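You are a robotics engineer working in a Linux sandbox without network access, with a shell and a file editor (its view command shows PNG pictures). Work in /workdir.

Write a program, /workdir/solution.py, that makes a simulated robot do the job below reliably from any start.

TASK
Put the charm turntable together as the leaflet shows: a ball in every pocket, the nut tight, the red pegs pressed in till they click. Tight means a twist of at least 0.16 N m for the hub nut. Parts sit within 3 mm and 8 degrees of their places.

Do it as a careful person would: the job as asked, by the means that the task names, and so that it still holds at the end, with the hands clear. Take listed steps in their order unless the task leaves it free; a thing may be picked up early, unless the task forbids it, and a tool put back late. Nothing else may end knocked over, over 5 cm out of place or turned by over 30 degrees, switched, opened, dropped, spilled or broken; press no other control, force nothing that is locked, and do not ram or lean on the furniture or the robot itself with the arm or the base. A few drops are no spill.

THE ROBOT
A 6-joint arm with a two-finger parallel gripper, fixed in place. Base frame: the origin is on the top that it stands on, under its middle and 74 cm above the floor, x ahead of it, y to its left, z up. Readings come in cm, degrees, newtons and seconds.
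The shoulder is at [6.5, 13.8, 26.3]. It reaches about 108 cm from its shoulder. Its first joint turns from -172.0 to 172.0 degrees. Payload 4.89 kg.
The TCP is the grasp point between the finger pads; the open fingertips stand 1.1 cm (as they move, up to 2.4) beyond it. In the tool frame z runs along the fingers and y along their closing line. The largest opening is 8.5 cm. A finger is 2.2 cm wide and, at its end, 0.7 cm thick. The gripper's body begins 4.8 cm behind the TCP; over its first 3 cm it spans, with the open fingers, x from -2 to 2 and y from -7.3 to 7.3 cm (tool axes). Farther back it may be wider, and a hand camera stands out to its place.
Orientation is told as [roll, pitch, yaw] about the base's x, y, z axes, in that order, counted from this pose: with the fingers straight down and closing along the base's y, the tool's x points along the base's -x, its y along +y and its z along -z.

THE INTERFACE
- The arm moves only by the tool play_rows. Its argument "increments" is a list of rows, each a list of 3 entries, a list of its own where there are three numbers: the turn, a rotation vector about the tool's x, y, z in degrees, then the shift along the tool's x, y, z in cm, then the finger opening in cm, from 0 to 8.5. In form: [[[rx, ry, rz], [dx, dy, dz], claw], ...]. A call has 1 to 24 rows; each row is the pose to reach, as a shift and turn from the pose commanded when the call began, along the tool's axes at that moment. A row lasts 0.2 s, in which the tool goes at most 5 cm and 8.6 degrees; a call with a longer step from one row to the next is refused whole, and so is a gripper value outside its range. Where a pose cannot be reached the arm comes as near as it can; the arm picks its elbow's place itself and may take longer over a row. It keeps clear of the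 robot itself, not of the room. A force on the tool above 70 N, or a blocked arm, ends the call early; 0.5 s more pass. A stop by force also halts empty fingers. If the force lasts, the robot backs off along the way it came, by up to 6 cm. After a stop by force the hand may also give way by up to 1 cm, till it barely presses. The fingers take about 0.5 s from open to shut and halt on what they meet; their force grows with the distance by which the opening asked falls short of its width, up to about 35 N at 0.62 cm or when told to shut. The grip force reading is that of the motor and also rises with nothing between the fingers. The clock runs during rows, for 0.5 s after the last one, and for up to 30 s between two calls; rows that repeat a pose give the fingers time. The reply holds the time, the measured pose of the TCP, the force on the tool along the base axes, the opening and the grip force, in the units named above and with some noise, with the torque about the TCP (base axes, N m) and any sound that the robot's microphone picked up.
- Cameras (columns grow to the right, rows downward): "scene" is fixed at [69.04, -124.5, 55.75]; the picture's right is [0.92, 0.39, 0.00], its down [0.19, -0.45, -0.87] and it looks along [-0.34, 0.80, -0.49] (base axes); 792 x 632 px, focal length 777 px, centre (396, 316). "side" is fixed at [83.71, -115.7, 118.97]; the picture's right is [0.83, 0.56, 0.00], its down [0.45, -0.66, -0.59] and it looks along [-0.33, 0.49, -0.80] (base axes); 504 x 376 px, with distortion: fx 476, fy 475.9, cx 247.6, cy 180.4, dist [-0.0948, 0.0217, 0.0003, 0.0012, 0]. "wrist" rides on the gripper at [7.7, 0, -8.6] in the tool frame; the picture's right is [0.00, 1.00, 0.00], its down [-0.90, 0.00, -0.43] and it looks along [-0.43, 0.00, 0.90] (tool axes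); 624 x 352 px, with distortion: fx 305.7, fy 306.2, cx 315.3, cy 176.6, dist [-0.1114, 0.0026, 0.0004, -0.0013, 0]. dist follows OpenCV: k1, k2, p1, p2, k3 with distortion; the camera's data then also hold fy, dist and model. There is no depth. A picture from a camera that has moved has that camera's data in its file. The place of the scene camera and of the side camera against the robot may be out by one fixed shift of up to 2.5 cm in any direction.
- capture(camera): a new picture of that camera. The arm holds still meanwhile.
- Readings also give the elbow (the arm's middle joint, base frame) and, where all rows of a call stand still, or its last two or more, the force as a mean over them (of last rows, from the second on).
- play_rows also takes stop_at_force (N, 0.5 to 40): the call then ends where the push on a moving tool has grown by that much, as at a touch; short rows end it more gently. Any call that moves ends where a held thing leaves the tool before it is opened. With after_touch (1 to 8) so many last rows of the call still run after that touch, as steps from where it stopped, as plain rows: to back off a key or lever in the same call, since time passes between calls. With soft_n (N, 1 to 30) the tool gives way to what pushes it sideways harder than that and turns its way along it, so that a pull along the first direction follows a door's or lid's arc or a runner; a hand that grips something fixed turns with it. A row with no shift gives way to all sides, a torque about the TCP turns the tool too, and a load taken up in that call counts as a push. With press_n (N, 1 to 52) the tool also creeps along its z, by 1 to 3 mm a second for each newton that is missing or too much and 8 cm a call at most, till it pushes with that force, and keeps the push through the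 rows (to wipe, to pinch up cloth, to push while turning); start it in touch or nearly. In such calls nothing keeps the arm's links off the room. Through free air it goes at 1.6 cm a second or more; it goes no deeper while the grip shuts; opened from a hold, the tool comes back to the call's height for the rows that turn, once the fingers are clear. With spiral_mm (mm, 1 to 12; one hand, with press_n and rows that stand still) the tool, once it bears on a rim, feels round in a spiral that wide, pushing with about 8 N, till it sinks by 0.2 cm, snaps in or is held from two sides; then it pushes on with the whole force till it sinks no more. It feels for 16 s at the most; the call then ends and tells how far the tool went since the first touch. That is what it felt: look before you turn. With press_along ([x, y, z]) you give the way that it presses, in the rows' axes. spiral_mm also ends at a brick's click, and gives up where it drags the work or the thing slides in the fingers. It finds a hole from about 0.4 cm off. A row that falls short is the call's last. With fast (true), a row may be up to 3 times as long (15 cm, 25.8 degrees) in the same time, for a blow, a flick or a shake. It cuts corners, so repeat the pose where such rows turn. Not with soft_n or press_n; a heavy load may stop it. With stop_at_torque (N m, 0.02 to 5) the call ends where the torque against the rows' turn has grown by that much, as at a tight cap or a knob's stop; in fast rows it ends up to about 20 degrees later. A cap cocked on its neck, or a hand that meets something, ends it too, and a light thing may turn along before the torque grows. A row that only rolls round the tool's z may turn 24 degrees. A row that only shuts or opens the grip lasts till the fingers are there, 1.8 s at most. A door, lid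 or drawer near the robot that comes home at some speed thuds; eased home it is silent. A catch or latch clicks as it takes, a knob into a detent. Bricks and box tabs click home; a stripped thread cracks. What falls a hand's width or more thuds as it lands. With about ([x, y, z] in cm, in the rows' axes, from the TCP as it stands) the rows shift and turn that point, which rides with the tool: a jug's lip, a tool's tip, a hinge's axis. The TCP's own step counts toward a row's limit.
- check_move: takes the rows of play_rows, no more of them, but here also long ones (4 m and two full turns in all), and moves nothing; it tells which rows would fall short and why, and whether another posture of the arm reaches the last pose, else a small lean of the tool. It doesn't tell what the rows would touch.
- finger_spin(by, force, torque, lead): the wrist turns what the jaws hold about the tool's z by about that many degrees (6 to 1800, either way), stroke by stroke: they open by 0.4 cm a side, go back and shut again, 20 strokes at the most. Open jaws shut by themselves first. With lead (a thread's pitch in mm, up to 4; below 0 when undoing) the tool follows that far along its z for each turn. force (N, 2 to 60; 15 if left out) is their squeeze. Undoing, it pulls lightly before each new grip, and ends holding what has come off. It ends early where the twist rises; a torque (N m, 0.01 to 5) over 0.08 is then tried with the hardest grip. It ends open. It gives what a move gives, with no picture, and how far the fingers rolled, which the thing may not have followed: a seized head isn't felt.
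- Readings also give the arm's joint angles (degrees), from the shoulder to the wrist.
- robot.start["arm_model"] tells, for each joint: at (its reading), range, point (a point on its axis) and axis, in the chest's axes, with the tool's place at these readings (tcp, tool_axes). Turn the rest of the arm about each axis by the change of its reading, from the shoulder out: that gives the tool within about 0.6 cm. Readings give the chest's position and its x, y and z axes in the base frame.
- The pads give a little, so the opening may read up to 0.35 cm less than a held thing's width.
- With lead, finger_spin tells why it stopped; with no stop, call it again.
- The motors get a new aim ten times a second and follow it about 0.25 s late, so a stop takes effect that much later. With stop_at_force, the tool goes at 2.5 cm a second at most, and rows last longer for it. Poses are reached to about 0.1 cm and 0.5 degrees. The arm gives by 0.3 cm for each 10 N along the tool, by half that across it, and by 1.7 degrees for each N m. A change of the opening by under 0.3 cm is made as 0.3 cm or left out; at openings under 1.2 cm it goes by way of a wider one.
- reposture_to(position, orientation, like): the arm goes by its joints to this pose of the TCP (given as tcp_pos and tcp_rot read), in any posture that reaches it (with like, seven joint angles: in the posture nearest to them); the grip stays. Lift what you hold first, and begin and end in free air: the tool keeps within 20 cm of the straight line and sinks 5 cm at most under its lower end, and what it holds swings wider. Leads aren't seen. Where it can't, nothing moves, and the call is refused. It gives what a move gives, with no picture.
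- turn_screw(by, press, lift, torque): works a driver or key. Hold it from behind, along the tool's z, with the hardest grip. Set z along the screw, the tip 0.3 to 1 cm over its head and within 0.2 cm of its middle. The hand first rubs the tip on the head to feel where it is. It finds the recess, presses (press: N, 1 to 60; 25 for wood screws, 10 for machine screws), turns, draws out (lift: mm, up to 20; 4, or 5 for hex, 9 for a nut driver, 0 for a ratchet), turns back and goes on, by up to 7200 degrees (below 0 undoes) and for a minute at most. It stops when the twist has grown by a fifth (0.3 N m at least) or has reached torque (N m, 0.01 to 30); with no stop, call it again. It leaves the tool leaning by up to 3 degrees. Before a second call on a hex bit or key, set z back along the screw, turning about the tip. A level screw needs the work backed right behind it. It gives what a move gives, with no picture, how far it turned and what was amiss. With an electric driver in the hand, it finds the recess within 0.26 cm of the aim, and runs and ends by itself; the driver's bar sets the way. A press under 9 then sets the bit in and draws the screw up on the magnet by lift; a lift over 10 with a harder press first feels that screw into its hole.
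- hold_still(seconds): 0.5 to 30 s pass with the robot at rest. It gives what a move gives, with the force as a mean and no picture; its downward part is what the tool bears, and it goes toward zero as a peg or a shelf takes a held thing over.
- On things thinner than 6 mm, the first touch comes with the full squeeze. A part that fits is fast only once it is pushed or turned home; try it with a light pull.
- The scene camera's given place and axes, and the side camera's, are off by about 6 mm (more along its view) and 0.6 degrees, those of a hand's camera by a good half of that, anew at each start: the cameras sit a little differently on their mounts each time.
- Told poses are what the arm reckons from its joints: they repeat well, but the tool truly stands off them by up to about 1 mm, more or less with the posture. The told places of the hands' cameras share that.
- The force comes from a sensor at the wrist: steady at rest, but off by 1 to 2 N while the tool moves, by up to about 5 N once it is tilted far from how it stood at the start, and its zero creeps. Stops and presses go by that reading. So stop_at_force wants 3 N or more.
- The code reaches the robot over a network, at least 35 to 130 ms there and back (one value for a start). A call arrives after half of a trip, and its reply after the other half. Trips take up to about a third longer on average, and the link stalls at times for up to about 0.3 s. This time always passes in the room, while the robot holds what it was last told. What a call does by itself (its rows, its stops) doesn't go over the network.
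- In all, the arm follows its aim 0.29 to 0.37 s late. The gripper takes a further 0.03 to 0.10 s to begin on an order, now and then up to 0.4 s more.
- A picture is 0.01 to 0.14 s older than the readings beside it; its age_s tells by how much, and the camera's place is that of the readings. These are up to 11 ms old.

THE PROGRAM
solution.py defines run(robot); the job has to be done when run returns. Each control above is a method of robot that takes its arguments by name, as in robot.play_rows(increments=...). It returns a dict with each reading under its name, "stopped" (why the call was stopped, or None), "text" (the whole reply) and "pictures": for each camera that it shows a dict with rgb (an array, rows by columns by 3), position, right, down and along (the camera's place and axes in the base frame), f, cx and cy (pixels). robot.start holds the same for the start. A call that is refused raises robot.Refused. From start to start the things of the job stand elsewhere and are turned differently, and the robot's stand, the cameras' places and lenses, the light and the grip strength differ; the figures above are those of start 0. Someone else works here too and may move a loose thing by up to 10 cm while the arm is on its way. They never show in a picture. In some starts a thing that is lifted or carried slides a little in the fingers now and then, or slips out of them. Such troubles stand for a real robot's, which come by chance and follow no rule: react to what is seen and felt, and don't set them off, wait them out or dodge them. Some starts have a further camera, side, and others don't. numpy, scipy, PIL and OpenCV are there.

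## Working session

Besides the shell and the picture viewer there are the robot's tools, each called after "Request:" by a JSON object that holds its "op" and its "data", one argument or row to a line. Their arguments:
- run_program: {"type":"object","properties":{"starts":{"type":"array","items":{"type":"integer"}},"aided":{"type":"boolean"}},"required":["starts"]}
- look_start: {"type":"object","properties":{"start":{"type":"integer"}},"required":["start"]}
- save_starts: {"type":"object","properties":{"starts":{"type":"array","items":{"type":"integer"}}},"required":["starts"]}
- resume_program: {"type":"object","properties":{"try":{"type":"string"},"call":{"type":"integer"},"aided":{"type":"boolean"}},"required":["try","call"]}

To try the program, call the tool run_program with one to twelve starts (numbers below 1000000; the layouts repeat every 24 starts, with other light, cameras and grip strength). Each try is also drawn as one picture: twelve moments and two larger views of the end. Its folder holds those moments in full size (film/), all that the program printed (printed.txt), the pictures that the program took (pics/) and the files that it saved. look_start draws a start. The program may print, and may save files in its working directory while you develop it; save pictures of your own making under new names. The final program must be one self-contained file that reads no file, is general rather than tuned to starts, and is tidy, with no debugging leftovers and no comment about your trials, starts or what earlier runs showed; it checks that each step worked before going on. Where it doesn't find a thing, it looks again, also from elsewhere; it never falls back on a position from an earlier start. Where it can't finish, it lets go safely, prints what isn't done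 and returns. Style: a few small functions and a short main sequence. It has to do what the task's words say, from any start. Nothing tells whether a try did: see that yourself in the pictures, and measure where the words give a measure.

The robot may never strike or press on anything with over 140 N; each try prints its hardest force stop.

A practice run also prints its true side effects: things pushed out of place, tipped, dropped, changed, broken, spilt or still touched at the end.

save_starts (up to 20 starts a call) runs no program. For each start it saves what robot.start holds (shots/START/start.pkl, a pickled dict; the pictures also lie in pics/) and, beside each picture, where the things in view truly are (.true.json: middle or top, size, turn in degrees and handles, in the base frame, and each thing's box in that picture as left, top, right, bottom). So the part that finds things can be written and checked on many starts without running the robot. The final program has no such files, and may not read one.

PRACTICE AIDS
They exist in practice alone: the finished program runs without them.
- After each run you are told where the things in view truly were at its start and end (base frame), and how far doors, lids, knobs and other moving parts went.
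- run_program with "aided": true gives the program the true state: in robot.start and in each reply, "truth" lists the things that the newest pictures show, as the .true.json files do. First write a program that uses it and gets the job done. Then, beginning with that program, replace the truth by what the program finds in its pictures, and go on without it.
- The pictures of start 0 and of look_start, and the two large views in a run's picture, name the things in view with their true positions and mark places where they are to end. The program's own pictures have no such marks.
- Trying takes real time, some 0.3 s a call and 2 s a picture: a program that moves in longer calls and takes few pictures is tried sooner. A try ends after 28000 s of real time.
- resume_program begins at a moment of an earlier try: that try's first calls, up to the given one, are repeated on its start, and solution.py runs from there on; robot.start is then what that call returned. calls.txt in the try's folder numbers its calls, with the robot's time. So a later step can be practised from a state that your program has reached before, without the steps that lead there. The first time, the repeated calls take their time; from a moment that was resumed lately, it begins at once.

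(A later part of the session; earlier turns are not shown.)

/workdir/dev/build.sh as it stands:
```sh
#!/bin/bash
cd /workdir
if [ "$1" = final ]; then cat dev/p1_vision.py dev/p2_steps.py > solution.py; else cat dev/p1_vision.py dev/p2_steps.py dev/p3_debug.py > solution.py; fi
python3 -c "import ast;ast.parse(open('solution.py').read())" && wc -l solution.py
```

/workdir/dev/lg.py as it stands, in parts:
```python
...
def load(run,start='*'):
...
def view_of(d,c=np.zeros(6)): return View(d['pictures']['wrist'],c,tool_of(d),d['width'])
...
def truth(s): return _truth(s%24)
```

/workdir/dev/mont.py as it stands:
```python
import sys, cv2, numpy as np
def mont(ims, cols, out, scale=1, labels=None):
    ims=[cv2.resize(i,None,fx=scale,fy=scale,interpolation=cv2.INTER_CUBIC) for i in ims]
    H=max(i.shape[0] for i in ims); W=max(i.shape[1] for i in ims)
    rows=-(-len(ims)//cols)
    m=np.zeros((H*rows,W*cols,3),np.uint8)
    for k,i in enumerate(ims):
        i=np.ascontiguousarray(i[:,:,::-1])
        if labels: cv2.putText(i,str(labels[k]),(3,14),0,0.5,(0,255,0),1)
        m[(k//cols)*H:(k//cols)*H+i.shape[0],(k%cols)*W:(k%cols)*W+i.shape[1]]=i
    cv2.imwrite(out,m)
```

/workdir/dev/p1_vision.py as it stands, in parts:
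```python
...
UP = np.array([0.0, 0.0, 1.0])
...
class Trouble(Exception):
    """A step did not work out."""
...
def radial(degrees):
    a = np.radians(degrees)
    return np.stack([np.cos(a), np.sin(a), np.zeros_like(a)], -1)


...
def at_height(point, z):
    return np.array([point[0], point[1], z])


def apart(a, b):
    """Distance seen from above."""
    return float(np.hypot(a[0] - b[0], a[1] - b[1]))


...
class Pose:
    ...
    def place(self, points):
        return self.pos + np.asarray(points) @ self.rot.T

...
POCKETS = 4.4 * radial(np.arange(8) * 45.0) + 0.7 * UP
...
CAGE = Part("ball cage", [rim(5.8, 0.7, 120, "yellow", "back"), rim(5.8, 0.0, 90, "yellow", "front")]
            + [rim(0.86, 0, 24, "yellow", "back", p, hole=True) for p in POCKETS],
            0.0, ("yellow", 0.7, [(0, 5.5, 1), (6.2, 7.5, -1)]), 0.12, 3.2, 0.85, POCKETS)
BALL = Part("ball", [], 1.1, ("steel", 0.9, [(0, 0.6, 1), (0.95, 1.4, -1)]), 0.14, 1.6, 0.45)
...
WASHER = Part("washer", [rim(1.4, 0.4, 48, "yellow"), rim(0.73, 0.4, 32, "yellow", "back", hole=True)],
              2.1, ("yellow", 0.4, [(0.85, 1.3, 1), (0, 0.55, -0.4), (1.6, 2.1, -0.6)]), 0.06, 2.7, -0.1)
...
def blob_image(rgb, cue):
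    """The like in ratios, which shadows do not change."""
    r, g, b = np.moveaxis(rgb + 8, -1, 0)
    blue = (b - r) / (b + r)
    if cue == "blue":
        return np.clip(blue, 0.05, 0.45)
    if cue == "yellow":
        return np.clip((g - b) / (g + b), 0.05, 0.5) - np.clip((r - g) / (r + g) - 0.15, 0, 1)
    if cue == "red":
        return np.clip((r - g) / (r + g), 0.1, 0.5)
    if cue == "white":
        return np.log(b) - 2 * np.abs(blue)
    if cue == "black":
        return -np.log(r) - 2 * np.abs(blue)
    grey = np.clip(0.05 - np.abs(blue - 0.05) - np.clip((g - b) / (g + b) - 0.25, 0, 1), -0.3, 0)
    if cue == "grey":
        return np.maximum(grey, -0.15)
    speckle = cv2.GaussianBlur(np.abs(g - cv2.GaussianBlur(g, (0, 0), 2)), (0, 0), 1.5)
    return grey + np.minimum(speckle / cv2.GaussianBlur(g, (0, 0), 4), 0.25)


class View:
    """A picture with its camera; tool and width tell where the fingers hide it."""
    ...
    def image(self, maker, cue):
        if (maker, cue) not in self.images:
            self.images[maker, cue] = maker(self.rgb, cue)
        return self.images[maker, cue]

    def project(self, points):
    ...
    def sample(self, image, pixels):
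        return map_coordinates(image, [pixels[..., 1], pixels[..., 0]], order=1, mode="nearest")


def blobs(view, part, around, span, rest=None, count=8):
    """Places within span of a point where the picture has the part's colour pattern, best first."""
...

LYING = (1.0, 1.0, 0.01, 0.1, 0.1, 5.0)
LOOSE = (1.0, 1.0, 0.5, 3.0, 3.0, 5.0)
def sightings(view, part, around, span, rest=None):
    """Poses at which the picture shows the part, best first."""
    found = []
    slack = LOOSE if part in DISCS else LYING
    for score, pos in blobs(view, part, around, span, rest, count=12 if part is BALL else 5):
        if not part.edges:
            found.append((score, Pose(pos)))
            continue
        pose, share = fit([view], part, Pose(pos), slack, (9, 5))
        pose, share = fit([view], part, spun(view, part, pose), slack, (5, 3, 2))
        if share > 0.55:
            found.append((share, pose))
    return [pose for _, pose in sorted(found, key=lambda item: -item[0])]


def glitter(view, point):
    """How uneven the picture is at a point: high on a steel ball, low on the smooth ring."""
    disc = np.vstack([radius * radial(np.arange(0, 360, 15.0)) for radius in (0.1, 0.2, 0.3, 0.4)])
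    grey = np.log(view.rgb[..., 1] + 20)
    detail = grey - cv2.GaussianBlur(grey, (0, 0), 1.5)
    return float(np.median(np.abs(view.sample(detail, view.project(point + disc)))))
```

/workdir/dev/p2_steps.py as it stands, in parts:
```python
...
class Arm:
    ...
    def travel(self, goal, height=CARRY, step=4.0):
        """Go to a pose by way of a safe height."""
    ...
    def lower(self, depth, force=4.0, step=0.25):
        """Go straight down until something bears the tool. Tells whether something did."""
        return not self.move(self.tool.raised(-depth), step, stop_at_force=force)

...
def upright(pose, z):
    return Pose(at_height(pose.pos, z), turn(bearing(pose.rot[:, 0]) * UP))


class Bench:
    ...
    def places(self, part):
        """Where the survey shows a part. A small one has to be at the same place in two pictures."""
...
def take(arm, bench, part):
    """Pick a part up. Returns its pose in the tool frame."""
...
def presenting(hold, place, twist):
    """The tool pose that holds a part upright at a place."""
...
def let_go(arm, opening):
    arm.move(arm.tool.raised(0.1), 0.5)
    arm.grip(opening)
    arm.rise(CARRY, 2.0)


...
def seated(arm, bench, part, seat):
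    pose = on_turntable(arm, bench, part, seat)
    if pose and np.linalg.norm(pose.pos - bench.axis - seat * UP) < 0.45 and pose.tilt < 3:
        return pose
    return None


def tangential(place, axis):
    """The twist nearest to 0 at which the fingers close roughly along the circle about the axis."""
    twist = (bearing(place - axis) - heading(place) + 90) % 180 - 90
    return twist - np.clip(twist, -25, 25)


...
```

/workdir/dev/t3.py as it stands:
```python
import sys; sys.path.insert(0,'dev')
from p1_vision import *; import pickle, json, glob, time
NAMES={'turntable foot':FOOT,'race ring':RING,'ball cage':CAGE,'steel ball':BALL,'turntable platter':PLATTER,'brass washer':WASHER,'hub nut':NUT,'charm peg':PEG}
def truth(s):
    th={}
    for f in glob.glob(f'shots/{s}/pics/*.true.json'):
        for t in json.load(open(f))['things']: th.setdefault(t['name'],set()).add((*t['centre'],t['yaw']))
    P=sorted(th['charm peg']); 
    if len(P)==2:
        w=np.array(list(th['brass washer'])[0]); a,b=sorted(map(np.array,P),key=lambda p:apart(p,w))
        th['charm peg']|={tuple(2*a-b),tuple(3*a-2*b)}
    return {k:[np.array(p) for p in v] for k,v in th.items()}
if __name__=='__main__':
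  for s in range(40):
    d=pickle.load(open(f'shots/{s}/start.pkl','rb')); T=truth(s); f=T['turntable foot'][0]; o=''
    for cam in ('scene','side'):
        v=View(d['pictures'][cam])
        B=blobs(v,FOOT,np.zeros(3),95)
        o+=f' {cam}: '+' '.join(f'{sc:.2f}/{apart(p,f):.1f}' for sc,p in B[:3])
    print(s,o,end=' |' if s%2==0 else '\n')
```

```bash
cd /workdir && cat dev/p2_steps.py
```

```text
# ---------------------------------------------------------------- the arm

PIVOT = np.array([6.0, 0.0, 0.0])   # the first joint's axis
SIDESTEP = 13.4                     # the hand stands this far beside the plane of the arm
CARRY = 15.0                        # TCP height that clears the turntable
HIGH = 30.0                         # TCP height that clears the leaflet
HOVER = 4.0


def wrapped(degrees):
    return (degrees + 180) % 360 - 180


def heading(pos):
    """The first joint's angle with the hand over a place."""
    return bearing(pos - PIVOT) - np.degrees(np.arcsin(min(SIDESTEP / apart(pos, PIVOT), 1)))


def lean_for(pos):
    """The least outward lean of the fingers with which the wrist reaches a place."""
    forward = np.sqrt(max(apart(pos, PIVOT) ** 2 - SIDESTEP ** 2, 0))
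    for lean in sorted(range(-36, 37, 2), key=abs):
        sin, cos = np.sin(np.radians(lean)), np.cos(np.radians(lean))
        out, up = forward - 24.2 * sin - 10 * cos, pos[2] + 24.2 * cos - 10 * sin - 26.3
        if out > 17 and np.hypot(out, up) < 79.5:
            return lean
    raise Trouble("a place is out of reach")


def stance(pos, twist=0.0, lean=None):
    """A tool pose. At twist 0 the camera is on the side of the robot's base."""
    lean = lean_for(pos) if lean is None else lean
    return Pose(pos, turn(heading(pos) * UP) @ turn([0, -lean, 0]) @ turn(twist * UP) @ FINGERS_DOWN)


def unfold(pose):
    """A tool pose as reach, bearing, height, twist and swing, in which moves are straight."""
    attitude = pose.rot @ FINGERS_DOWN
    yaw = np.degrees(2 * np.arctan2(*Rotation.from_matrix(attitude).as_quat()[2:]))
    return np.array([apart(pose.pos, PIVOT), bearing(pose.pos - PIVOT), pose.pos[2],
                     wrapped(yaw - heading(pose.pos)), *rotvec(turn(-yaw * UP) @ attitude)[:2]])


def fold(q):
    pos = PIVOT + q[0] * radial(q[1]) + q[2] * UP
    return Pose(pos, turn((heading(pos) + q[3]) * UP) @ turn([q[4], q[5], 0]) @ FINGERS_DOWN)


class Arm:
    """Moves in the base frame, from the measured pose."""

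    def __init__(self, robot):
        self.robot = robot
        self.correction = np.zeros(6)
        self.note(robot.start)
        self.opening = min(self.width, 8.5)

    def note(self, reply):
        self.reply = reply
        attitude = Rotation.from_euler("xyz", reply["tcp_rot"], degrees=True).as_matrix()
        self.tool = Pose(np.array(reply["tcp_pos"], float), attitude @ FINGERS_DOWN)
        self.width = reply["width"]
        return reply

    def play(self, poses, **options):
        steps = [self.tool.inverse() @ pose for pose in poses]
        rows = [[rotvec(step.rot).tolist(), step.pos.tolist(), float(self.opening)] for step in steps]
        return self.note(self.robot.play_rows(increments=rows, **options))

    def move(self, goal, step=4.0, **options):
        """Go to a pose in rows of about step cm. Tells whether the way was free."""
        a, b = unfold(self.tool), unfold(goal)
        span = np.abs(b - a)
        length = np.linalg.norm([span[0], np.radians(span[1]) * max(a[0], b[0]), span[2]])
        angle = abs(heading(goal.pos) - heading(self.tool.pos) + b[3] - a[3]) + np.hypot(*span[4:])
        count = int(max(length / step, angle / min(7.0, 3 * step))) + 1
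        poses = [fold(a + (b - a) * k / count) for k in range(1, count + 1)]
        for first in range(0, count, 22):
            rows = poses[first:first + 22]
            if self.play(rows + rows[-1:], **options)["stopped"]:
                return False
        return True

    def settle(self, goal):
        """Work off the last fractions of a millimetre."""
        for _ in range(4):
            if apart(goal.pos, self.tool.pos) < 0.06 and np.linalg.norm(rotvec(goal.rot.T @ self.tool.rot)) < 0.7:
                return
            self.move(goal, 1.0)

    def travel(self, goal, height=CARRY, step=4.0):
        """Go to a pose by way of a safe height."""
        if apart(goal.pos, self.tool.pos) > 2.5 or abs(unfold(goal)[3] - unfold(self.tool)[3]) > 5:
            self.rise(height, step)
            if goal.pos[2] < height - 1:
                self.move(Pose(at_height(goal.pos, height), goal.rot), step)
        if not self.move(goal, step) or np.linalg.norm(self.tool.pos - goal.pos) > 2:
            raise Trouble("the arm did not get through")

    def rise(self, height, step=4.0):
        if self.tool.pos[2] < height - 0.5:
            self.move(Pose(at_height(self.tool.pos, height), self.tool.rot), step)

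    def lower(self, depth, force=4.0, step=0.25):
        """Go straight down until something bears the tool. Tells whether something did."""
        return not self.move(self.tool.raised(-depth), step, stop_at_force=force)

    def grip(self, opening):
        self.opening = opening
        self.play([self.tool] * 3)

    def look(self):
        picture = self.robot.capture(camera="wrist")["pictures"]["wrist"]
        return View(picture, self.correction, self.tool, self.width)


# ---------------------------------------------------------------- finding things

def upright(pose, z):
    return Pose(at_height(pose.pos, z), turn(bearing(pose.rot[:, 0]) * UP))


class Bench:
    """Knows where the turntable stands and finds the parts around it."""

    def __init__(self, arm):
        self.arm = arm
        self.axis = None
        self.overview = []
        self.hints = {}

    def foot_hints(self):
        pictures = self.arm.robot.start["pictures"]
        fixed = [View(picture) for name, picture in pictures.items() if name != "wrist"]
        hints = sorted((hit for view in fixed for hit in blobs(view, FOOT, PIVOT, 90, count=2)), key=lambda hit: -hit[0])
        yield from (pos for _, pos in hints if 30 < apart(pos, PIVOT) < 85)
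        yield from (PIVOT + 55 * radial(angle) for angle in (0, -30, -60, -90, 30, 60, 90))

    def find_foot(self):
        for hint in self.foot_hints():
            self.arm.travel(stance(at_height(hint, HIGH)), HIGH)
            for pose in sightings(self.arm.look(), FOOT, hint, 30):
                self.axis = at_height(pose.pos, 0)
                return
        raise Trouble("the foot was not found")

    def measure_axis(self):
        """From two opposite sides, so that what is left of the camera's error cancels."""
        views = []
        for twist in (-90, 90):
            self.arm.travel(stance(self.axis + CARRY * UP, twist))
            views.append(self.arm.look())
        pose, share = fit(views, FOOT, Pose(self.axis), (1, 1, 0.3, 0.01, 0.01, 0.01), (14, 9, 5, 3, 2))
        if share < 0.5:
            raise Trouble("the foot is not where it was")
        self.axis = at_height(pose.pos, 0)

    def calibrate(self):
        """Fit the wrist camera's place to views of the cage from several sides."""
        for _ in range(3):
            cage = self.find(CAGE)
            self.hints[CAGE] = [cage.pos]
            views = []
            for twist, x, y, z in ((90, 0, 0, 9), (90, 0, 0, 17), (0, 2, 4, 12), (0, -3, -4, 12), (-90, 0, 0, 17), (-90, 0, 0, 9)):
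                self.arm.travel(stance(at_height(cage.pos, z) + turn(heading(cage.pos) * UP) @ [x, y, 0], twist), 12)
                views.append(self.arm.look())
            correction = self.arm.correction.copy()
            _, share = fit(views, CAGE, upright(cage, 0), (1, 1, 0.01, 0.05, 0.05, 5), (14, 9, 5, 3, 2), correction=correction)
            if share > 0.8:
                self.arm.correction = correction
                for view in self.overview:
                    view.correct(correction)
                return
        raise Trouble("the camera could not be calibrated")

    def survey(self, spread):
        """Picture the bench from high up, out along one side of the foot and back along the other."""
        outward = radial(bearing(self.axis - PIVOT))
        self.overview, self.hints = [], {}
        for twist, side, reaches in ((0, spread, (36, 52, 68, 80)), (160, -spread, (80, 64, 48, 34))):
            for reach in reaches:
                place = PIVOT + reach * outward + side * np.cross(UP, outward)
                self.arm.rise(HIGH)
                self.arm.move(stance(at_height(place, HIGH), twist))
                self.overview.append(self.arm.look())

    def loose(self, view, part, around, span):
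        """Sightings of a part that are not on the turntable."""
        return [pose for pose in sightings(view, part, around, span)
                if apart(pose.pos, self.axis) > 8 and 15 < apart(pose.pos, PIVOT) < 103]

    def places(self, part):
        """Where the survey shows a part. A small one has to be at the same place in two pictures."""
        seen = [pose.pos for view in self.overview for pose in self.loose(view, part, self.axis, 55)]
        groups = [[other for other in seen if apart(pos, other) < 1.0] for pos in seen]
        places = []
        for group in sorted(groups, key=len, reverse=True):
            place = at_height(np.mean(group, 0), part.rest)
            if (len(group) > 1 or part in DISCS) and all(apart(place, other) > 1.5 for other in places):
                places.append(place)
        return places

    def grasp_pose(self, part, place):
        """The tool pose at which the fingers hold a part that lies at a place."""
        lean = max((lean_for(at_height(place, z)) for z in (place[2] + 3, CARRY)), key=abs)
        twist = 0.0
        if apart(place, self.axis) < 16 and not lean and not part.handle:
            twist = np.clip(wrapped(bearing(self.axis - place) - heading(place)), -160, 160)
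        rot = stance(place, twist, lean).rot
        pads = place + (part.grip + 0.5 + 1.1 * abs(np.sin(np.radians(lean)))) * UP
        pads += part.handle * np.sign(rot[:, 1] @ (self.axis - place)) * rot[:, 1]
        return Pose(pads - (fingertip_reach(part.width) - 0.5) * rot[:, 2], rot)

    def close_look(self, part, place):
        """Hover over a place until the part is seen right under the hand."""
        for _ in range(3):
            self.arm.travel(self.grasp_pose(part, place).raised(HOVER))
            view = self.arm.look()
            found = self.loose(view, part, place, 13)
            if not found:
                return None
            pose = upright(min(found, key=lambda pose: apart(pose.pos, place)), part.rest)
            if part.edges:
                pose, _ = fit([view], part, pose, LYING, (9, 5, 3, 2))
            before, place = place, pose.pos
            if apart(before, place) < 1.0:
                return pose
        return None

    def find(self, part):
        """The pose of a loose part, with the hand over it."""
        for spread in (None, 6, 20, -20):
            if spread:
                self.survey(spread)
            if part not in self.hints:
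                self.hints[part] = self.places(part)
            while self.hints[part]:
                if pose := self.close_look(part, self.hints[part].pop(0)):
                    return pose
        raise Trouble(f"the {part.name} was not found")


# ---------------------------------------------------------------- handling

def take(arm, bench, part):
    """Pick a part up. Returns its pose in the tool frame."""
    for _ in range(4):
        arm.rise(CARRY)
        arm.opening = part.width + 1.3
        pose = bench.find(part)
        goal = bench.grasp_pose(part, pose.pos)
        arm.move(goal.raised(HOVER))
        if not arm.move(goal, 0.5, stop_at_force=5):
            continue
        arm.grip(1.0 if part is BALL else 0.0)
        hold = arm.tool.inverse() @ pose
        hold.pos[1] = np.sign(hold.pos[1]) * part.handle
        if abs(arm.width - part.width) < 0.4:
            arm.move(arm.tool.raised(2), 0.5)
            return hold
    raise Trouble(f"the {part.name} could not be picked up")


def in_hand(arm, part, hold):
    """Measure how a part sits in the fingers now."""
    if abs(arm.width - part.width) > 0.4:
        raise Trouble(f"the {part.name} has left the fingers")
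    slack = (0.3, 0.1, 0.3, 3, 4, 3) if part in DISCS else (0.2, 0.01, 0.01, 0.01, 0.01, 0.01)
    pose, share = fit([arm.look()], part, arm.tool @ hold, slack, axes=arm.tool.rot)
    if share < 0.4:
        raise Trouble(f"the {part.name} is not seen in the fingers")
    return arm.tool.inverse() @ pose


def presenting(hold, place, twist):
    """The tool pose that holds a part upright at a place."""
    rot = stance(place, twist, 0).rot
    axis = rot @ hold.rot[:, 2]
    swing = np.cross(axis, UP)
    rot = turn(swing * np.degrees(np.arccos(np.clip(axis[2], -1, 1))) / max(np.linalg.norm(swing), 1e-9)) @ rot
    return Pose(place - rot @ hold.pos, rot)


def bring(arm, part, hold, place, twist=0.0):
    """Carry a part to a place and line it up there. Returns how it is held."""
    arm.travel(presenting(hold, place, twist), step=2.5)
    hold = in_hand(arm, part, hold)
    arm.settle(presenting(hold, place, twist))
    return hold


def height_of(arm, hold):
    return (arm.tool @ hold).pos[2]


def feel_in(arm, force, reach):
    """Feel round for a hole and push into it."""
    arm.play([arm.tool] * 4, press_n=force, spiral_mm=reach, press_along=(-UP @ arm.tool.rot).tolist())


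def slide_on(arm, hold, seat):
    """Lower a part along the spindle to its seat."""
    for _ in range(3):
        arm.lower(height_of(arm, hold) - seat + 0.3)
        if height_of(arm, hold) < seat + 0.25:
            return
        feel_in(arm, 8, 3)
    raise Trouble("a part sticks on the spindle")


def let_go(arm, opening):
    arm.move(arm.tool.raised(0.1), 0.5)
    arm.grip(opening)
    arm.rise(CARRY, 2.0)


def on_turntable(arm, bench, part, seat):
    """The pose of a part at or near its seat, measured from above; None if it is not there."""
    arm.travel(stance(bench.axis + CARRY * UP + 2 * radial(heading(bench.axis))))
    view = arm.look()
    guesses = [Pose(bench.axis + seat * UP)] + [Pose(pos) for _, pos in blobs(view, part, bench.axis, 3, seat, 2)]
    for guess in guesses:
        pose, _ = fit([view], part, guess, LOOSE, (14, 9, 5))
        pose, share = fit([view], part, spun(view, part, pose), LOOSE, (5, 3, 2))
        if share > 0.55:
            return pose
    return None


def seated(arm, bench, part, seat):
    pose = on_turntable(arm, bench, part, seat)
    if pose and np.linalg.norm(pose.pos - bench.axis - seat * UP) < 0.45 and pose.tilt < 3:
        return pose
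    return None


def tangential(place, axis):
    """The twist nearest to 0 at which the fingers close roughly along the circle about the axis."""
    twist = (bearing(place - axis) - heading(place) + 90) % 180 - 90
    return twist - np.clip(twist, -25, 25)


# ---------------------------------------------------------------- the steps

def fit_ring(arm, bench):
    hold = take(arm, bench, RING)
    aside = presenting(hold, bench.axis, 0).pos - bench.axis
    hold = bring(arm, RING, hold, bench.axis + 1.4 * radial(bearing(aside)) + 10 * UP)
    arm.lower(height_of(arm, hold) - 2.7)
    let_go(arm, RING.width + 0.6)
    for _ in range(4):
        ring = on_turntable(arm, bench, RING, 2.6)
        if ring is None:
            raise Trouble("the race ring is not on the foot")
        if apart(ring.pos, bench.axis) < 0.2 and ring.tilt < 1.5:
            return
        outward = radial(bearing(ring.pos - bench.axis))
        twist = (bearing(outward) - heading(bench.axis)) % 180 - 90
        arm.opening = 0.0
        start = stance(at_height(ring.pos, 2.75 + fingertip_reach(0)) + 7.0 * outward, twist)
        arm.travel(start.raised(2))
        arm.move(start, 0.3, stop_at_force=4)
        arm.move(Pose(at_height(bench.axis, start.pos[2]) + 6.2 * outward, start.rot), 0.15, stop_at_force=6)
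        arm.move(arm.tool.shifted(0.5 * outward))
    raise Trouble("the race ring is not in its seat")


def fit_on_spindle(arm, bench, part, seat):
    hold = bring(arm, part, take(arm, bench, part), bench.axis + 9.8 * UP)
    slide_on(arm, hold, seat)
    let_go(arm, part.width + 1.3)
    if not seated(arm, bench, part, seat):
        raise Trouble(f"the {part.name} is not in its seat")


def fit_balls(arm, bench):
    for k in range(8):
        hold = take(arm, bench, BALL)
        cage = seated(arm, bench, CAGE, 3.1)
        if cage is None:
            raise Trouble("the cage is not seen")
        if k == 0:
            first = cage
        pockets = upright(cage, 3.1).place(POCKETS)
        pocket = min(pockets, key=lambda p: apart(p, first.place(POCKETS[k])))
        goal = presenting(hold, at_height(pocket, 4.6), tangential(pocket, bench.axis))
        arm.travel(goal)
        arm.lower(1.6, 3)
        let_go(arm, 2.3)
    seated(arm, bench, CAGE, 3.1)


def fit_nut(arm, bench):
    hold = bring(arm, NUT, take(arm, bench, NUT), bench.axis + 9.8 * UP, 70)
    arm.lower(1.5)
    start = arm.tool
    arm.play([start @ Pose(np.zeros(3), turn(7.0 * k * UP)) for k in range(1, 22)], press_n=5)
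    for _ in range(4):
        reply = arm.note(arm.robot.finger_spin(by=1800, lead=1.25, torque=0.24))
        if "rose to the torque" in reply["text"]:
            break
    arm.opening = arm.width
    arm.rise(CARRY, 2.0)


def fit_pegs(arm, bench):
    for k in range(4):
        hold = take(arm, bench, PEG)
        platter = seated(arm, bench, PLATTER, 4.7)
        if platter is None:
            raise Trouble("the platter is not seen")
        if k == 0:
            first = platter
        socket = min(platter.place(SOCKETS), key=lambda p: apart(p, first.place(SOCKETS[k])))
        hold = bring(arm, PEG, hold, at_height(socket, 6.3), tangential(socket, bench.axis))
        arm.lower(1.0, 4, 0.1)
        clicked = False
        for _ in range(10):
            arm.move(arm.tool.raised(-0.3), 0.1)
            clicked |= "heard" in arm.reply["text"]
            if arm.reply["contact_force"][2] > (6 if clicked else 42):
                break
        arm.move(arm.tool.raised(0.03 * arm.reply["contact_force"][2]), 0.2)
        let_go(arm, 2.6)
    seated(arm, bench, PLATTER, 4.7)


def run(robot):
    arm = Arm(robot)
    bench = Bench(arm)
    try:
        bench.find_foot()
        bench.calibrate()
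        bench.measure_axis()
        fit_ring(arm, bench)
        fit_on_spindle(arm, bench, CAGE, 3.1)
        fit_balls(arm, bench)
        fit_on_spindle(arm, bench, PLATTER, 4.7)
        fit_on_spindle(arm, bench, WASHER, 7.3)
        fit_nut(arm, bench)
        fit_pegs(arm, bench)
    except Trouble as trouble:
        print("Not done:", trouble)
    arm.rise(HIGH)
```

```bash
cd /workdir && cat dev/p3_debug.py && cat dev/lg.py && cat dev/ev.py && ls runs | tail -30
```

```text
# ================================================================ development logger (not part of the final program)
import pickle as _pickle, sys as _sys, traceback as _tb
_run, _fit, _LOG, _T = run, fit, [], open("trace.txt", "w")
_NAMES = {'foot': 'turntable foot', 'ball': 'steel ball', 'platter': 'turntable platter', 'washer': 'brass washer', 'peg': 'charm peg'}
_state = {"n": 0, "truth": [], "known": {}}
def _say(*a):
    print(*a, file=_T, flush=True)
def _where():
    return ">".join(f.name for f in _tb.extract_stack()[:-2] if f.name not in ("run", "call", "play", "<module>", "fit", "<lambda>", "<listcomp>", "<genexpr>") and "solution" in f.filename)
class _Spy:
    def __init__(s, robot):
        s._r = robot
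    def __getattr__(s, name):
        thing = getattr(s._r, name)
        if name in ("start", "Refused"):
            return thing
        def call(**kw):
            r = thing(**kw); _state["n"] += 1
            opts = {k: v for k, v in kw.items() if k not in ("increments", "press_along")}
            if name == "capture":
                _state["truth"] = r.get("truth") or []
                _LOG.append((f'{_state["n"]} {_where()}', {**_state.get("last", {}), **r}))
                _say(_state["n"], "PIC", len(_LOG) - 1, _where())
            elif name != "check_move":
                _state["last"] = r
                extra = [l[:170] for l in r["text"].split("\n") if l.split(":")[0] not in ("time", "tcp_pos", "tcp_rot", "contact_force", "wrist_torque", "width", "grip_force", "joint angles", "elbow", "chest position", "chest axes", "mean force", "truth") and not l.startswith("joints allow") and l.strip()]
                _say(_state["n"], _where(), len(kw.get("increments", [])), opts or "", "t", r["time"], r["tcp_pos"], r["tcp_rot"], "F", r["contact_force"], "T", r["wrist_torque"], "w", r["width"], r["grip_force"], extra or "")
            return r
        return call
def fit(views, part, guess, slack, *a, **k):
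    pose, share = _fit(views, part, guess, slack, *a, **k)
    if _sys._getframe(1).f_code.co_name != "sightings":
        near = sorted((t for t in _state["truth"] if t["name"] == _NAMES.get(part.name, part.name)), key=lambda t: apart(t["centre"], pose.pos))[:1]
        _say("     fit", _sys._getframe(1).f_code.co_name, part.name, pose.pos.round(2), f"tilt {pose.tilt:.1f} share {share:.2f} moved", (pose.pos - guess.pos).round(2),
             [("TRUE", t["centre"], t["foot_top_z"], t["tilt"]) for t in near], k["correction"].round(3) if k.get("correction") is not None else "")
    return pose, share
def run(robot):
    np.set_printoptions(suppress=True)
    try:
        _run(_Spy(robot))
    finally:
        for _, d in _LOG:
            for p in d["pictures"].values():
                p["rgb"] = cv2.imencode(".png", p["rgb"])[1]
        _pickle.dump(_LOG, open("log.pkl", "wb"))
import sys; sys.path.insert(0,'/workdir/dev')
import pickle, glob, types
exec(open('/workdir/dev/p1_vision.py').read()+open('/workdir/dev/p2_steps.py').read())
from mont import mont
import re
def load(run,start='*'):
    run=glob.glob(f'/workdir/runs/{int(run):03d}_start{start}')[0]
    L=pickle.load(open(run+'/log.pkl','rb'))
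    for t,d in L:
        for p in d['pictures'].values():
            if p['rgb'].ndim<3: p['rgb']=cv2.imdecode(p['rgb'],1)
    m=re.findall(r'fit calibrate.*\] \[(.*)\]',open(run+'/trace.txt').read())
    c=np.array(m[-1].split(),float) if m else np.zeros(6)
    return L,c
def tool_of(d): return Pose(np.array(d['tcp_pos']), Rotation.from_euler('xyz', d['tcp_rot'], degrees=True).as_matrix()@FINGERS_DOWN)
def view_of(d,c=np.zeros(6)): return View(d['pictures']['wrist'],c,tool_of(d),d['width'])
def true(d,name): return [t for t in d.get('truth') or [] if t['name']==name]
def crop(v,point,size,k):
    c=v.project(point); x0,y0=int(c[0])-size,int(c[1])-size
    im=cv2.copyMakeBorder(v.rgb.astype(np.uint8),400,400,400,400,0)[y0+400:y0+400+2*size,x0+400:x0+400+2*size]
    im=np.ascontiguousarray(cv2.resize(im,None,fx=k,fy=k,interpolation=cv2.INTER_CUBIC))
    return im,lambda p:tuple(np.round((p-[x0,y0]+0.5)*k-0.5).astype(int).tolist())
def overlay(v,part,pose,size=None,window=3,px=480,gain=1):
    c=pose.place(np.mean([e.points.mean(0) for e in part.edges],0) if part.edges else [0,0,0.8])
    if size is None:
        P=v.project(pose.place(np.vstack([e.points for e in part.edges]))); size=int(np.abs(P-v.project(c)).max()*1.3+8)
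    im,f=crop(v,c,size,max(1,int(px/(2*size))))
    im=np.clip(im*float(gain),0,255).astype(np.uint8)
    if part.edges:
        eye=pose.inverse().place(v.camera.pos)
        for e in part.edges:
            for p in v.project(pose.place(e.points[e.seen_from(eye)])): cv2.circle(im,f(p),1,(0,255,0),-1)
        for p in match_edges(v,part,pose,window)[1]: cv2.circle(im,f(p),1,(255,0,255),-1)
    else: cv2.circle(im,f(v.project(c)),2,(0,255,0),-1)
    return im

from t3 import truth as _truth
NM={'turntable foot':FOOT,'race ring':RING,'ball cage':CAGE,'steel ball':BALL,'turntable platter':PLATTER,'brass washer':WASHER,'hub nut':NUT,'charm peg':PEG}
def truth(s): return _truth(s%24)
exec(open('/workdir/dev/lg.py').read())
run=int(sys.argv[1])
for s in map(int,sys.argv[2].split(',')):
    L,c=load(run,s); T=truth(s); V=[view_of(d,c) for t,d in L if 'survey' in t][:8]
    b=Bench(None); b.axis=at_height(T['turntable foot'][0],0); b.overview=V
    for name,part in list(NM.items())[1:]:
        if len(sys.argv)>3 and part.name not in sys.argv[3].split(','): continue
        seen=[(k,p.pos) for k,v in enumerate(V) for p in b.loose(v,part,b.axis,55)]
        votes=[sum(apart(p,t)<1.0 for k,p in seen) for t in T[name]]
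        false=[p for k,p in seen if min(apart(p,t) for t in T[name])>1.0]
        P=b.places(part); 
        print(s,part.name,'votes',votes,'false',len(false),'places',[round(min(apart(p,t) for t in T[name]),1) for p in P],[p[:2].round(0).tolist() for p in P if min(apart(p,t) for t in T[name])>1])
003_start0
004_start0
005_start3
006_start3
007_start3
008_start3
009_start3
010_start3
011_start3
012_start11
013_start3
014_start5
015_start0
015_start1
015_start11
015_start2
015_start4
015_start5
015_start6
015_start7
016_start0
016_start1
016_start11
016_start12
016_start14
016_start4
```

```bash
cd /workdir && time python3 dev/ev.py 16 0,1,4,11,12,14 ball; cat dev/mont.py; cat dev/t3.py | head -40
```

```text
0 ball votes [6, 6, 1, 4, 4, 3, 6, 6] false 28 places [0.2, 0.1, 0.2, 0.3, 0.2, 0.2, 24.3, 31.9, 0.3, 28.0, 24.7, 23.2, 30.8, 30.7, 27.6] [[42.0, -64.0], [39.0, -72.0], [35.0, -67.0], [37.0, -64.0], [40.0, -63.0], [37.0, -70.0], [42.0, -71.0], [44.0, -68.0]]
1 ball votes [3, 4, 3, 4, 4, 5, 3, 3] false 37 places [0.1, 0.1, 0.1, 0.1, 33.5, 39.1, 42.4, 35.9, 0.1, 0.1, 0.1, 0.2, 34.6, 37.4, 40.9, 41.4, 38.2] [[40.0, -63.0], [37.0, -69.0], [41.0, -72.0], [37.0, -65.0], [43.0, -64.0], [45.0, -67.0], [44.0, -70.0], [38.0, -71.0], [41.0, -68.0]]
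4 ball votes [3, 4, 4, 3, 5, 3, 5, 1] false 47 places [29.1, 0.4, 0.3, 32.5, 30.0, 0.4, 0.4, 31.9, 35.1, 36.8, 0.4, 0.6, 0.5, 35.9, 27.9, 2.6, 33.1] [[41.0, -61.0], [39.0, -65.0], [36.0, -62.0], [43.0, -64.0], [42.0, -67.0], [39.0, -69.0], [36.0, -68.0], [38.0, -60.0], [37.0, -22.0], [35.0, -64.0]]
11 ball votes [4, 3, 3, 4, 2, 4, 4, 4] false 42 places [31.3, 0.2, 0.2, 0.1, 0.1, 0.1, 25.4, 31.6, 32.4, 0.1, 23.7, 28.4, 0.3, 25.3, 28.4, 28.5, 0.3] [[33.0, 63.0], [32.0, 54.0], [37.0, 58.0], [36.0, 61.0], [29.0, 55.0], [35.0, 55.0], [28.0, 59.0], [29.0, 62.0], [32.0, 59.0]]
12 ball votes [2, 5, 1, 3, 4, 4, 3, 4] false 61 places [0.1, 32.2, 29.3, 33.3, 25.8, 34.0, 0.1, 0.1, 0.1, 26.3, 27.4, 51.1, 0.1, 0.1, 30.7, 0.2, 30.1] [[37.0, -66.0], [37.0, -63.0], [43.0, -67.0], [41.0, -60.0], [40.0, -68.0], [38.0, -60.0], [44.0, -61.0], [24.0, -82.0], [45.0, -64.0], [41.0, -64.0]]
14 ball votes [4, 6, 3, 5, 3, 3, 4, 4] false 40 places [0.2, 0.3, 31.4, 0.4, 0.3, 0.2, 28.4, 34.1, 34.6, 36.8, 36.7, 0.3, 0.3, 0.2, 28.3, 30.5, 32.7] [[40.0, -63.0], [38.0, -60.0], [32.0, -65.0], [39.0, -66.0], [37.0, -68.0], [34.0, -68.0], [34.0, -60.0], [32.0, -61.0], [36.0, -64.0]]
import sys, cv2, numpy as np
def mont(ims, cols, out, scale=1, labels=None):
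    ims=[cv2.resize(i,None,fx=scale,fy=scale,interpolation=cv2.INTER_CUBIC) for i in ims]
    H=max(i.shape[0] for i in ims); W=max(i.shape[1] for i in ims)
    rows=-(-len(ims)//cols)
    m=np.zeros((H*rows,W*cols,3),np.uint8)
    for k,i in enumerate(ims):
        i=np.ascontiguousarray(i[:,:,::-1])
        if labels: cv2.putText(i,str(labels[k]),(3,14),0,0.5,(0,255,0),1)
        m[(k//cols)*H:(k//cols)*H+i.shape[0],(k%cols)*W:(k%cols)*W+i.shape[1]]=i
    cv2.imwrite(out,m)
import sys; sys.path.insert(0,'dev')
from p1_vision import *; import pickle, json, glob, time
NAMES={'turntable foot':FOOT,'race ring':RING,'ball cage':CAGE,'steel ball':BALL,'turntable platter':PLATTER,'brass washer':WASHER,'hub nut':NUT,'charm peg':PEG}
def truth(s):
    th={}
    for f in glob.glob(f'shots/{s}/pics/*.true.json'):
        for t in json.load(open(f))['things']: th.setdefault(t['name'],set()).add((*t['centre'],t['yaw']))
    P=sorted(th['charm peg']); 
    if len(P)==2:
        w=np.array(list(th['brass washer'])[0]); a,b=sorted(map(np.array,P),key=lambda p:apart(p,w))
        th['charm peg']|={tuple(2*a-b),tuple(3*a-2*b)}
    return {k:[np.array(p) for p in v] for k,v in th.items()}
if __name__=='__main__':
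  for s in range(40):
    d=pickle.load(open(f'shots/{s}/start.pkl','rb')); T=truth(s); f=T['turntable foot'][0]; o=''
    for cam in ('scene','side'):
        v=View(d['pictures'][cam])
        B=blobs(v,FOOT,np.zeros(3),95)
        o+=f' {cam}: '+' '.join(f'{sc:.2f}/{apart(p,f):.1f}' for sc,p in B[:3])
    print(s,o,end=' |' if s%2==0 else '\n')
real	0m39.377s
user	0m35.012s
sys	0m1.486s
```

View /workdir/start0/pics/000_scene.png

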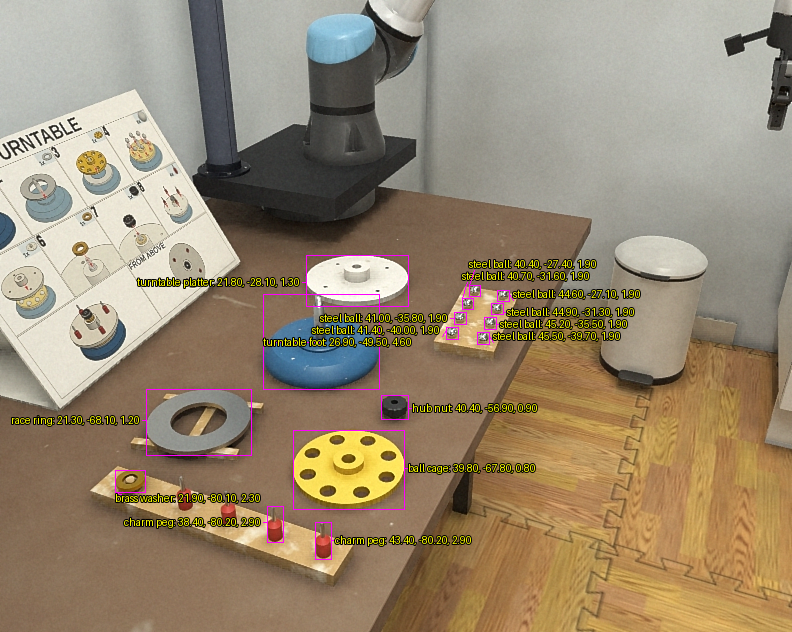

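```bash
cd /workdir && cat > dev/t7.py <<'EOF'
exec(open('/workdir/dev/lg.py').read())
tr=[];fa=[]
for run,s in [(16,0),(16,1),(16,4),(16,11),(16,12),(16,14),(15,2),(15,5),(15,7),(15,6)]:
    L,c=load(run,s); T=truth(s); V=[view_of(d,c) for t,d in L if 'survey' in t][:8]
    axis=at_height(T['turntable foot'][0],0)
    a=[];b=[]
    for v in V:
        for sc,p in blobs(v,BALL,axis,55,count=40):
            if apart(p,axis)<8: continue
            d=min(apart(p,t) for t in T['steel ball'])
            c0=p+0.8*UP
            ring=v.project(c0+1.2*radial(np.arange(0,360,20.)))
            y=np.median(v.sample(v.image(blob_image,'yellow'),ring))
            (a if d<1 else b).append((sc,glitter(v,c0),y,np.linalg.norm(v.camera.pos-c0),apart(p,T['ball cage'][0])))
    a=np.array(a);b=np.array(b)
    np.set_printoptions(suppress=True,precision=3,linewidth=200)
    print(s,'true',len(a),np.percentile(a[:,:3],[0,10,50,100],axis=0).T.tolist().__repr__()[:0],np.percentile(a[:,:3],[0,10,50,100],axis=0).T.ravel())
    print(s,'false',len(b),np.percentile(b[:,:3],[0,50,90,100],axis=0).T.ravel(), 'not cage',(b[:,4]>6.5).sum(), b[b[:,4]>6.5][:,:3].max(0) if (b[:,4]>6.5).any() else '')
EOF
python3 dev/t7.py
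```

```text
0 true 37  [0.158 0.172 0.199 0.252 0.029 0.036 0.059 0.097 0.133 0.143 0.156 0.175]
0 false 32 [0.142 0.161 0.176 0.214 0.012 0.032 0.087 0.19  0.253 0.312 0.365 0.407] not cage 2 [0.214 0.19  0.315]
1 true 29  [0.197 0.214 0.239 0.271 0.054 0.07  0.107 0.163 0.132 0.134 0.148 0.164]
1 false 44 [0.141 0.171 0.195 0.236 0.012 0.029 0.144 0.22  0.058 0.303 0.359 0.411] not cage 9 [0.236 0.22  0.322]
4 true 29  [0.161 0.21  0.264 0.318 0.046 0.091 0.135 0.354 0.125 0.136 0.154 0.169]
4 false 60 [0.14  0.158 0.183 0.218 0.011 0.048 0.174 0.33  0.05  0.289 0.364 0.433] not cage 18 [0.179 0.27  0.181]
11 true 29  [0.201 0.214 0.25  0.291 0.074 0.088 0.131 0.191 0.106 0.11  0.124 0.134]
11 false 73 [0.142 0.195 0.235 0.302 0.008 0.052 0.152 0.263 0.05  0.315 0.346 0.383] not cage 17 [0.302 0.263 0.297]
12 true 29  [0.141 0.227 0.256 0.312 0.077 0.088 0.147 0.214 0.086 0.091 0.107 0.122]
12 false 106 [0.142 0.19  0.268 0.331 0.009 0.08  0.196 0.273 0.05  0.294 0.356 0.401] not cage 42 [0.246 0.273 0.401]
14 true 32  [0.197 0.214 0.259 0.311 0.039 0.079 0.128 0.204 0.118 0.137 0.151 0.166]
14 false 48 [0.14  0.178 0.202 0.251 0.008 0.026 0.134 0.183 0.054 0.351 0.409 0.431] not cage 9 [0.251 0.183 0.323]Traceback (most recent call last):
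  File "/workdir/dev/t7.py", line 17, in <module>
    print(s,'true',len(a),np.percentile(a[:,:3],[0,10,50,100],axis=0).T.tolist().__repr__()[:0],np.percentile(a[:,:3],[0,10,50,100],axis=0).T.ravel())
                                        ~^^^^^^
IndexError: too many indices for array: array is 1-dimensional, but 2 were indexed
```

```bash
cd /workdir && cat > dev/t8.py <<'EOF'
exec(open('/workdir/dev/lg.py').read())
ims=[]
for run,s in [(13,3),(15,6)]:
    L,c=load(run,s)
    P=[(t,d) for t,d in L if 'fit_balls' in t and 'close_look' in t]
    for t,d in P[:9:3]:
        v=view_of(d,c); ims.append(v.rgb.astype(np.uint8))
mont(ims,2,'/workdir/dev/m.png')
EOF
python3 dev/t8.py
```

```text
(no output)
```

View /workdir/dev/m.png

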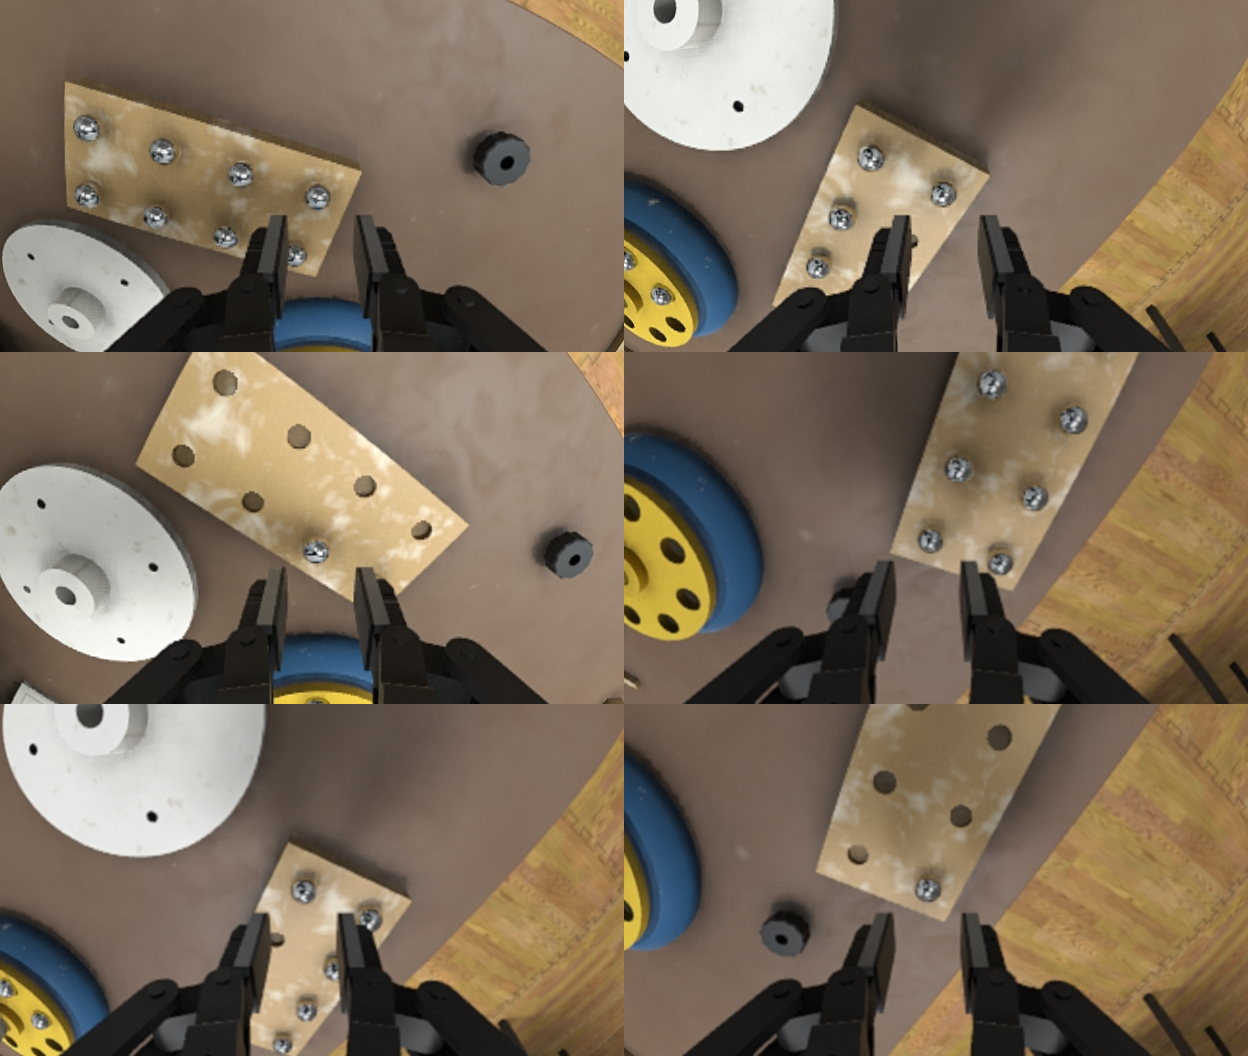

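```bash
cd /workdir && python3 - <<'EOF'
import re
p='dev/p1_vision.py'; s=open(p).read()
old=s[s.index('def glitter'):]
s=s.replace(old,'').rstrip()+'\n'
new='''def glitters(view, point):
    """Whether the picture is as uneven at a point as it is on a steel ball."""
    disc = np.vstack([radius * radial(np.arange(0, 360, 15.0)) for radius in (0.1, 0.2, 0.3, 0.4)])
    return np.median(view.sample(view.image(blob_image, "detail"), view.project(point + disc))) > 0.028


'''
s=s.replace('LYING = (1.0',new+'LYING = (1.0')
s=s.replace('''    if cue == "white":
        return np.log(b)''','''    if cue == "detail":
        return np.abs(np.log(g + 12) - cv2.GaussianBlur(np.log(g + 12), (0, 0), 1.5))
    if cue == "white":
        return np.log(b)''')
s=s.replace('''count=12 if part is BALL else 5):
        if not part.edges:
            found.append((score, Pose(pos)))
            continue''','''count=30 if part is BALL else 5):
        if part is BALL:
            found += [(score, Pose(pos))] * int(glitters(view, pos + 0.8 * UP))
            continue''')
open(p,'w').write(s)
p='dev/p2_steps.py'; s=open(p).read()
s=s.replace('''        groups = [[other''','''        if part is BALL:
            lookalikes = [(pos, reach) for other, reach in ((CAGE, 6.5), (WASHER, 2.5)) for pos in self.places(other)]
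            seen = [pos for pos in seen if all(apart(pos, other) > reach for other, reach in lookalikes)]
        groups = [[other''')
old=s[s.index('def fit_balls'):s.index('def fit_nut')]
new='''def empty_pockets(arm, bench):
    cage = seated(arm, bench, CAGE, 3.1)
    if cage is None:
        raise Trouble("the cage is not seen")
    return [p for p in upright(cage, 3.1).place(POCKETS) if not glitters(arm.view, at_height(p, 3.9))]


def fit_balls(arm, bench):
    for k in range(8):
        hold = take(arm, bench, BALL)
        pockets = empty_pockets(arm, bench)
        print("empty", len(pockets))
        pocket = pockets[0]
        goal = presenting(hold, at_height(pocket, 4.6), tangential(pocket, bench.axis))
        arm.travel(goal)
        arm.lower(1.6, 3)
        let_go(arm, 2.3)
    print("empty", len(empty_pockets(arm, bench)))


'''
s=s.replace(old,new)
s=s.replace('''        return View(picture, self.correction, self.tool, self.width)''','''        self.view = View(picture, self.correction, self.tool, self.width)
        return self.view''')
open(p,'w').write(s)
EOF
python3 dev/ev.py 16 0,1,4,11,12,14 ball; dev/build.sh
```

```text
0 ball votes [6, 6, 2, 4, 4, 3, 6, 6] false 19 places [0.2, 0.1, 0.2, 0.3, 0.2, 0.2, 0.3, 0.3] []
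1 ball votes [3, 4, 3, 4, 4, 5, 3, 3] false 25 places [0.1, 0.1, 0.1, 0.1, 0.1, 0.1, 0.1, 0.2] []
4 ball votes [3, 4, 4, 3, 5, 3, 5, 2] false 46 places [0.4, 0.3, 0.4, 0.4, 0.4, 0.6, 0.5, 2.6, 2.9, 0.4] [[37.0, -22.0], [40.0, -31.0]]
11 ball votes [4, 4, 3, 4, 2, 4, 4, 4] false 56 places [0.2, 0.2, 0.1, 0.1, 0.1, 0.1, 0.3, 0.3] []
12 ball votes [3, 5, 3, 3, 4, 4, 3, 4] false 93 places [0.1, 0.1, 0.1, 0.1, 3.0, 0.1, 0.2, 0.1, 0.1, 39.7, 2.9, 16.2, 60.7] [[35.0, -25.0], [7.0, -54.0], [38.0, -33.0], [21.0, -27.0], [-11.0, -65.0]]
14 ball votes [4, 6, 3, 5, 3, 3, 4, 4] false 28 places [0.2, 0.3, 0.4, 0.3, 0.2, 0.3, 0.3, 0.2, 2.6] [[34.0, -22.0]]
867 solution.py
```

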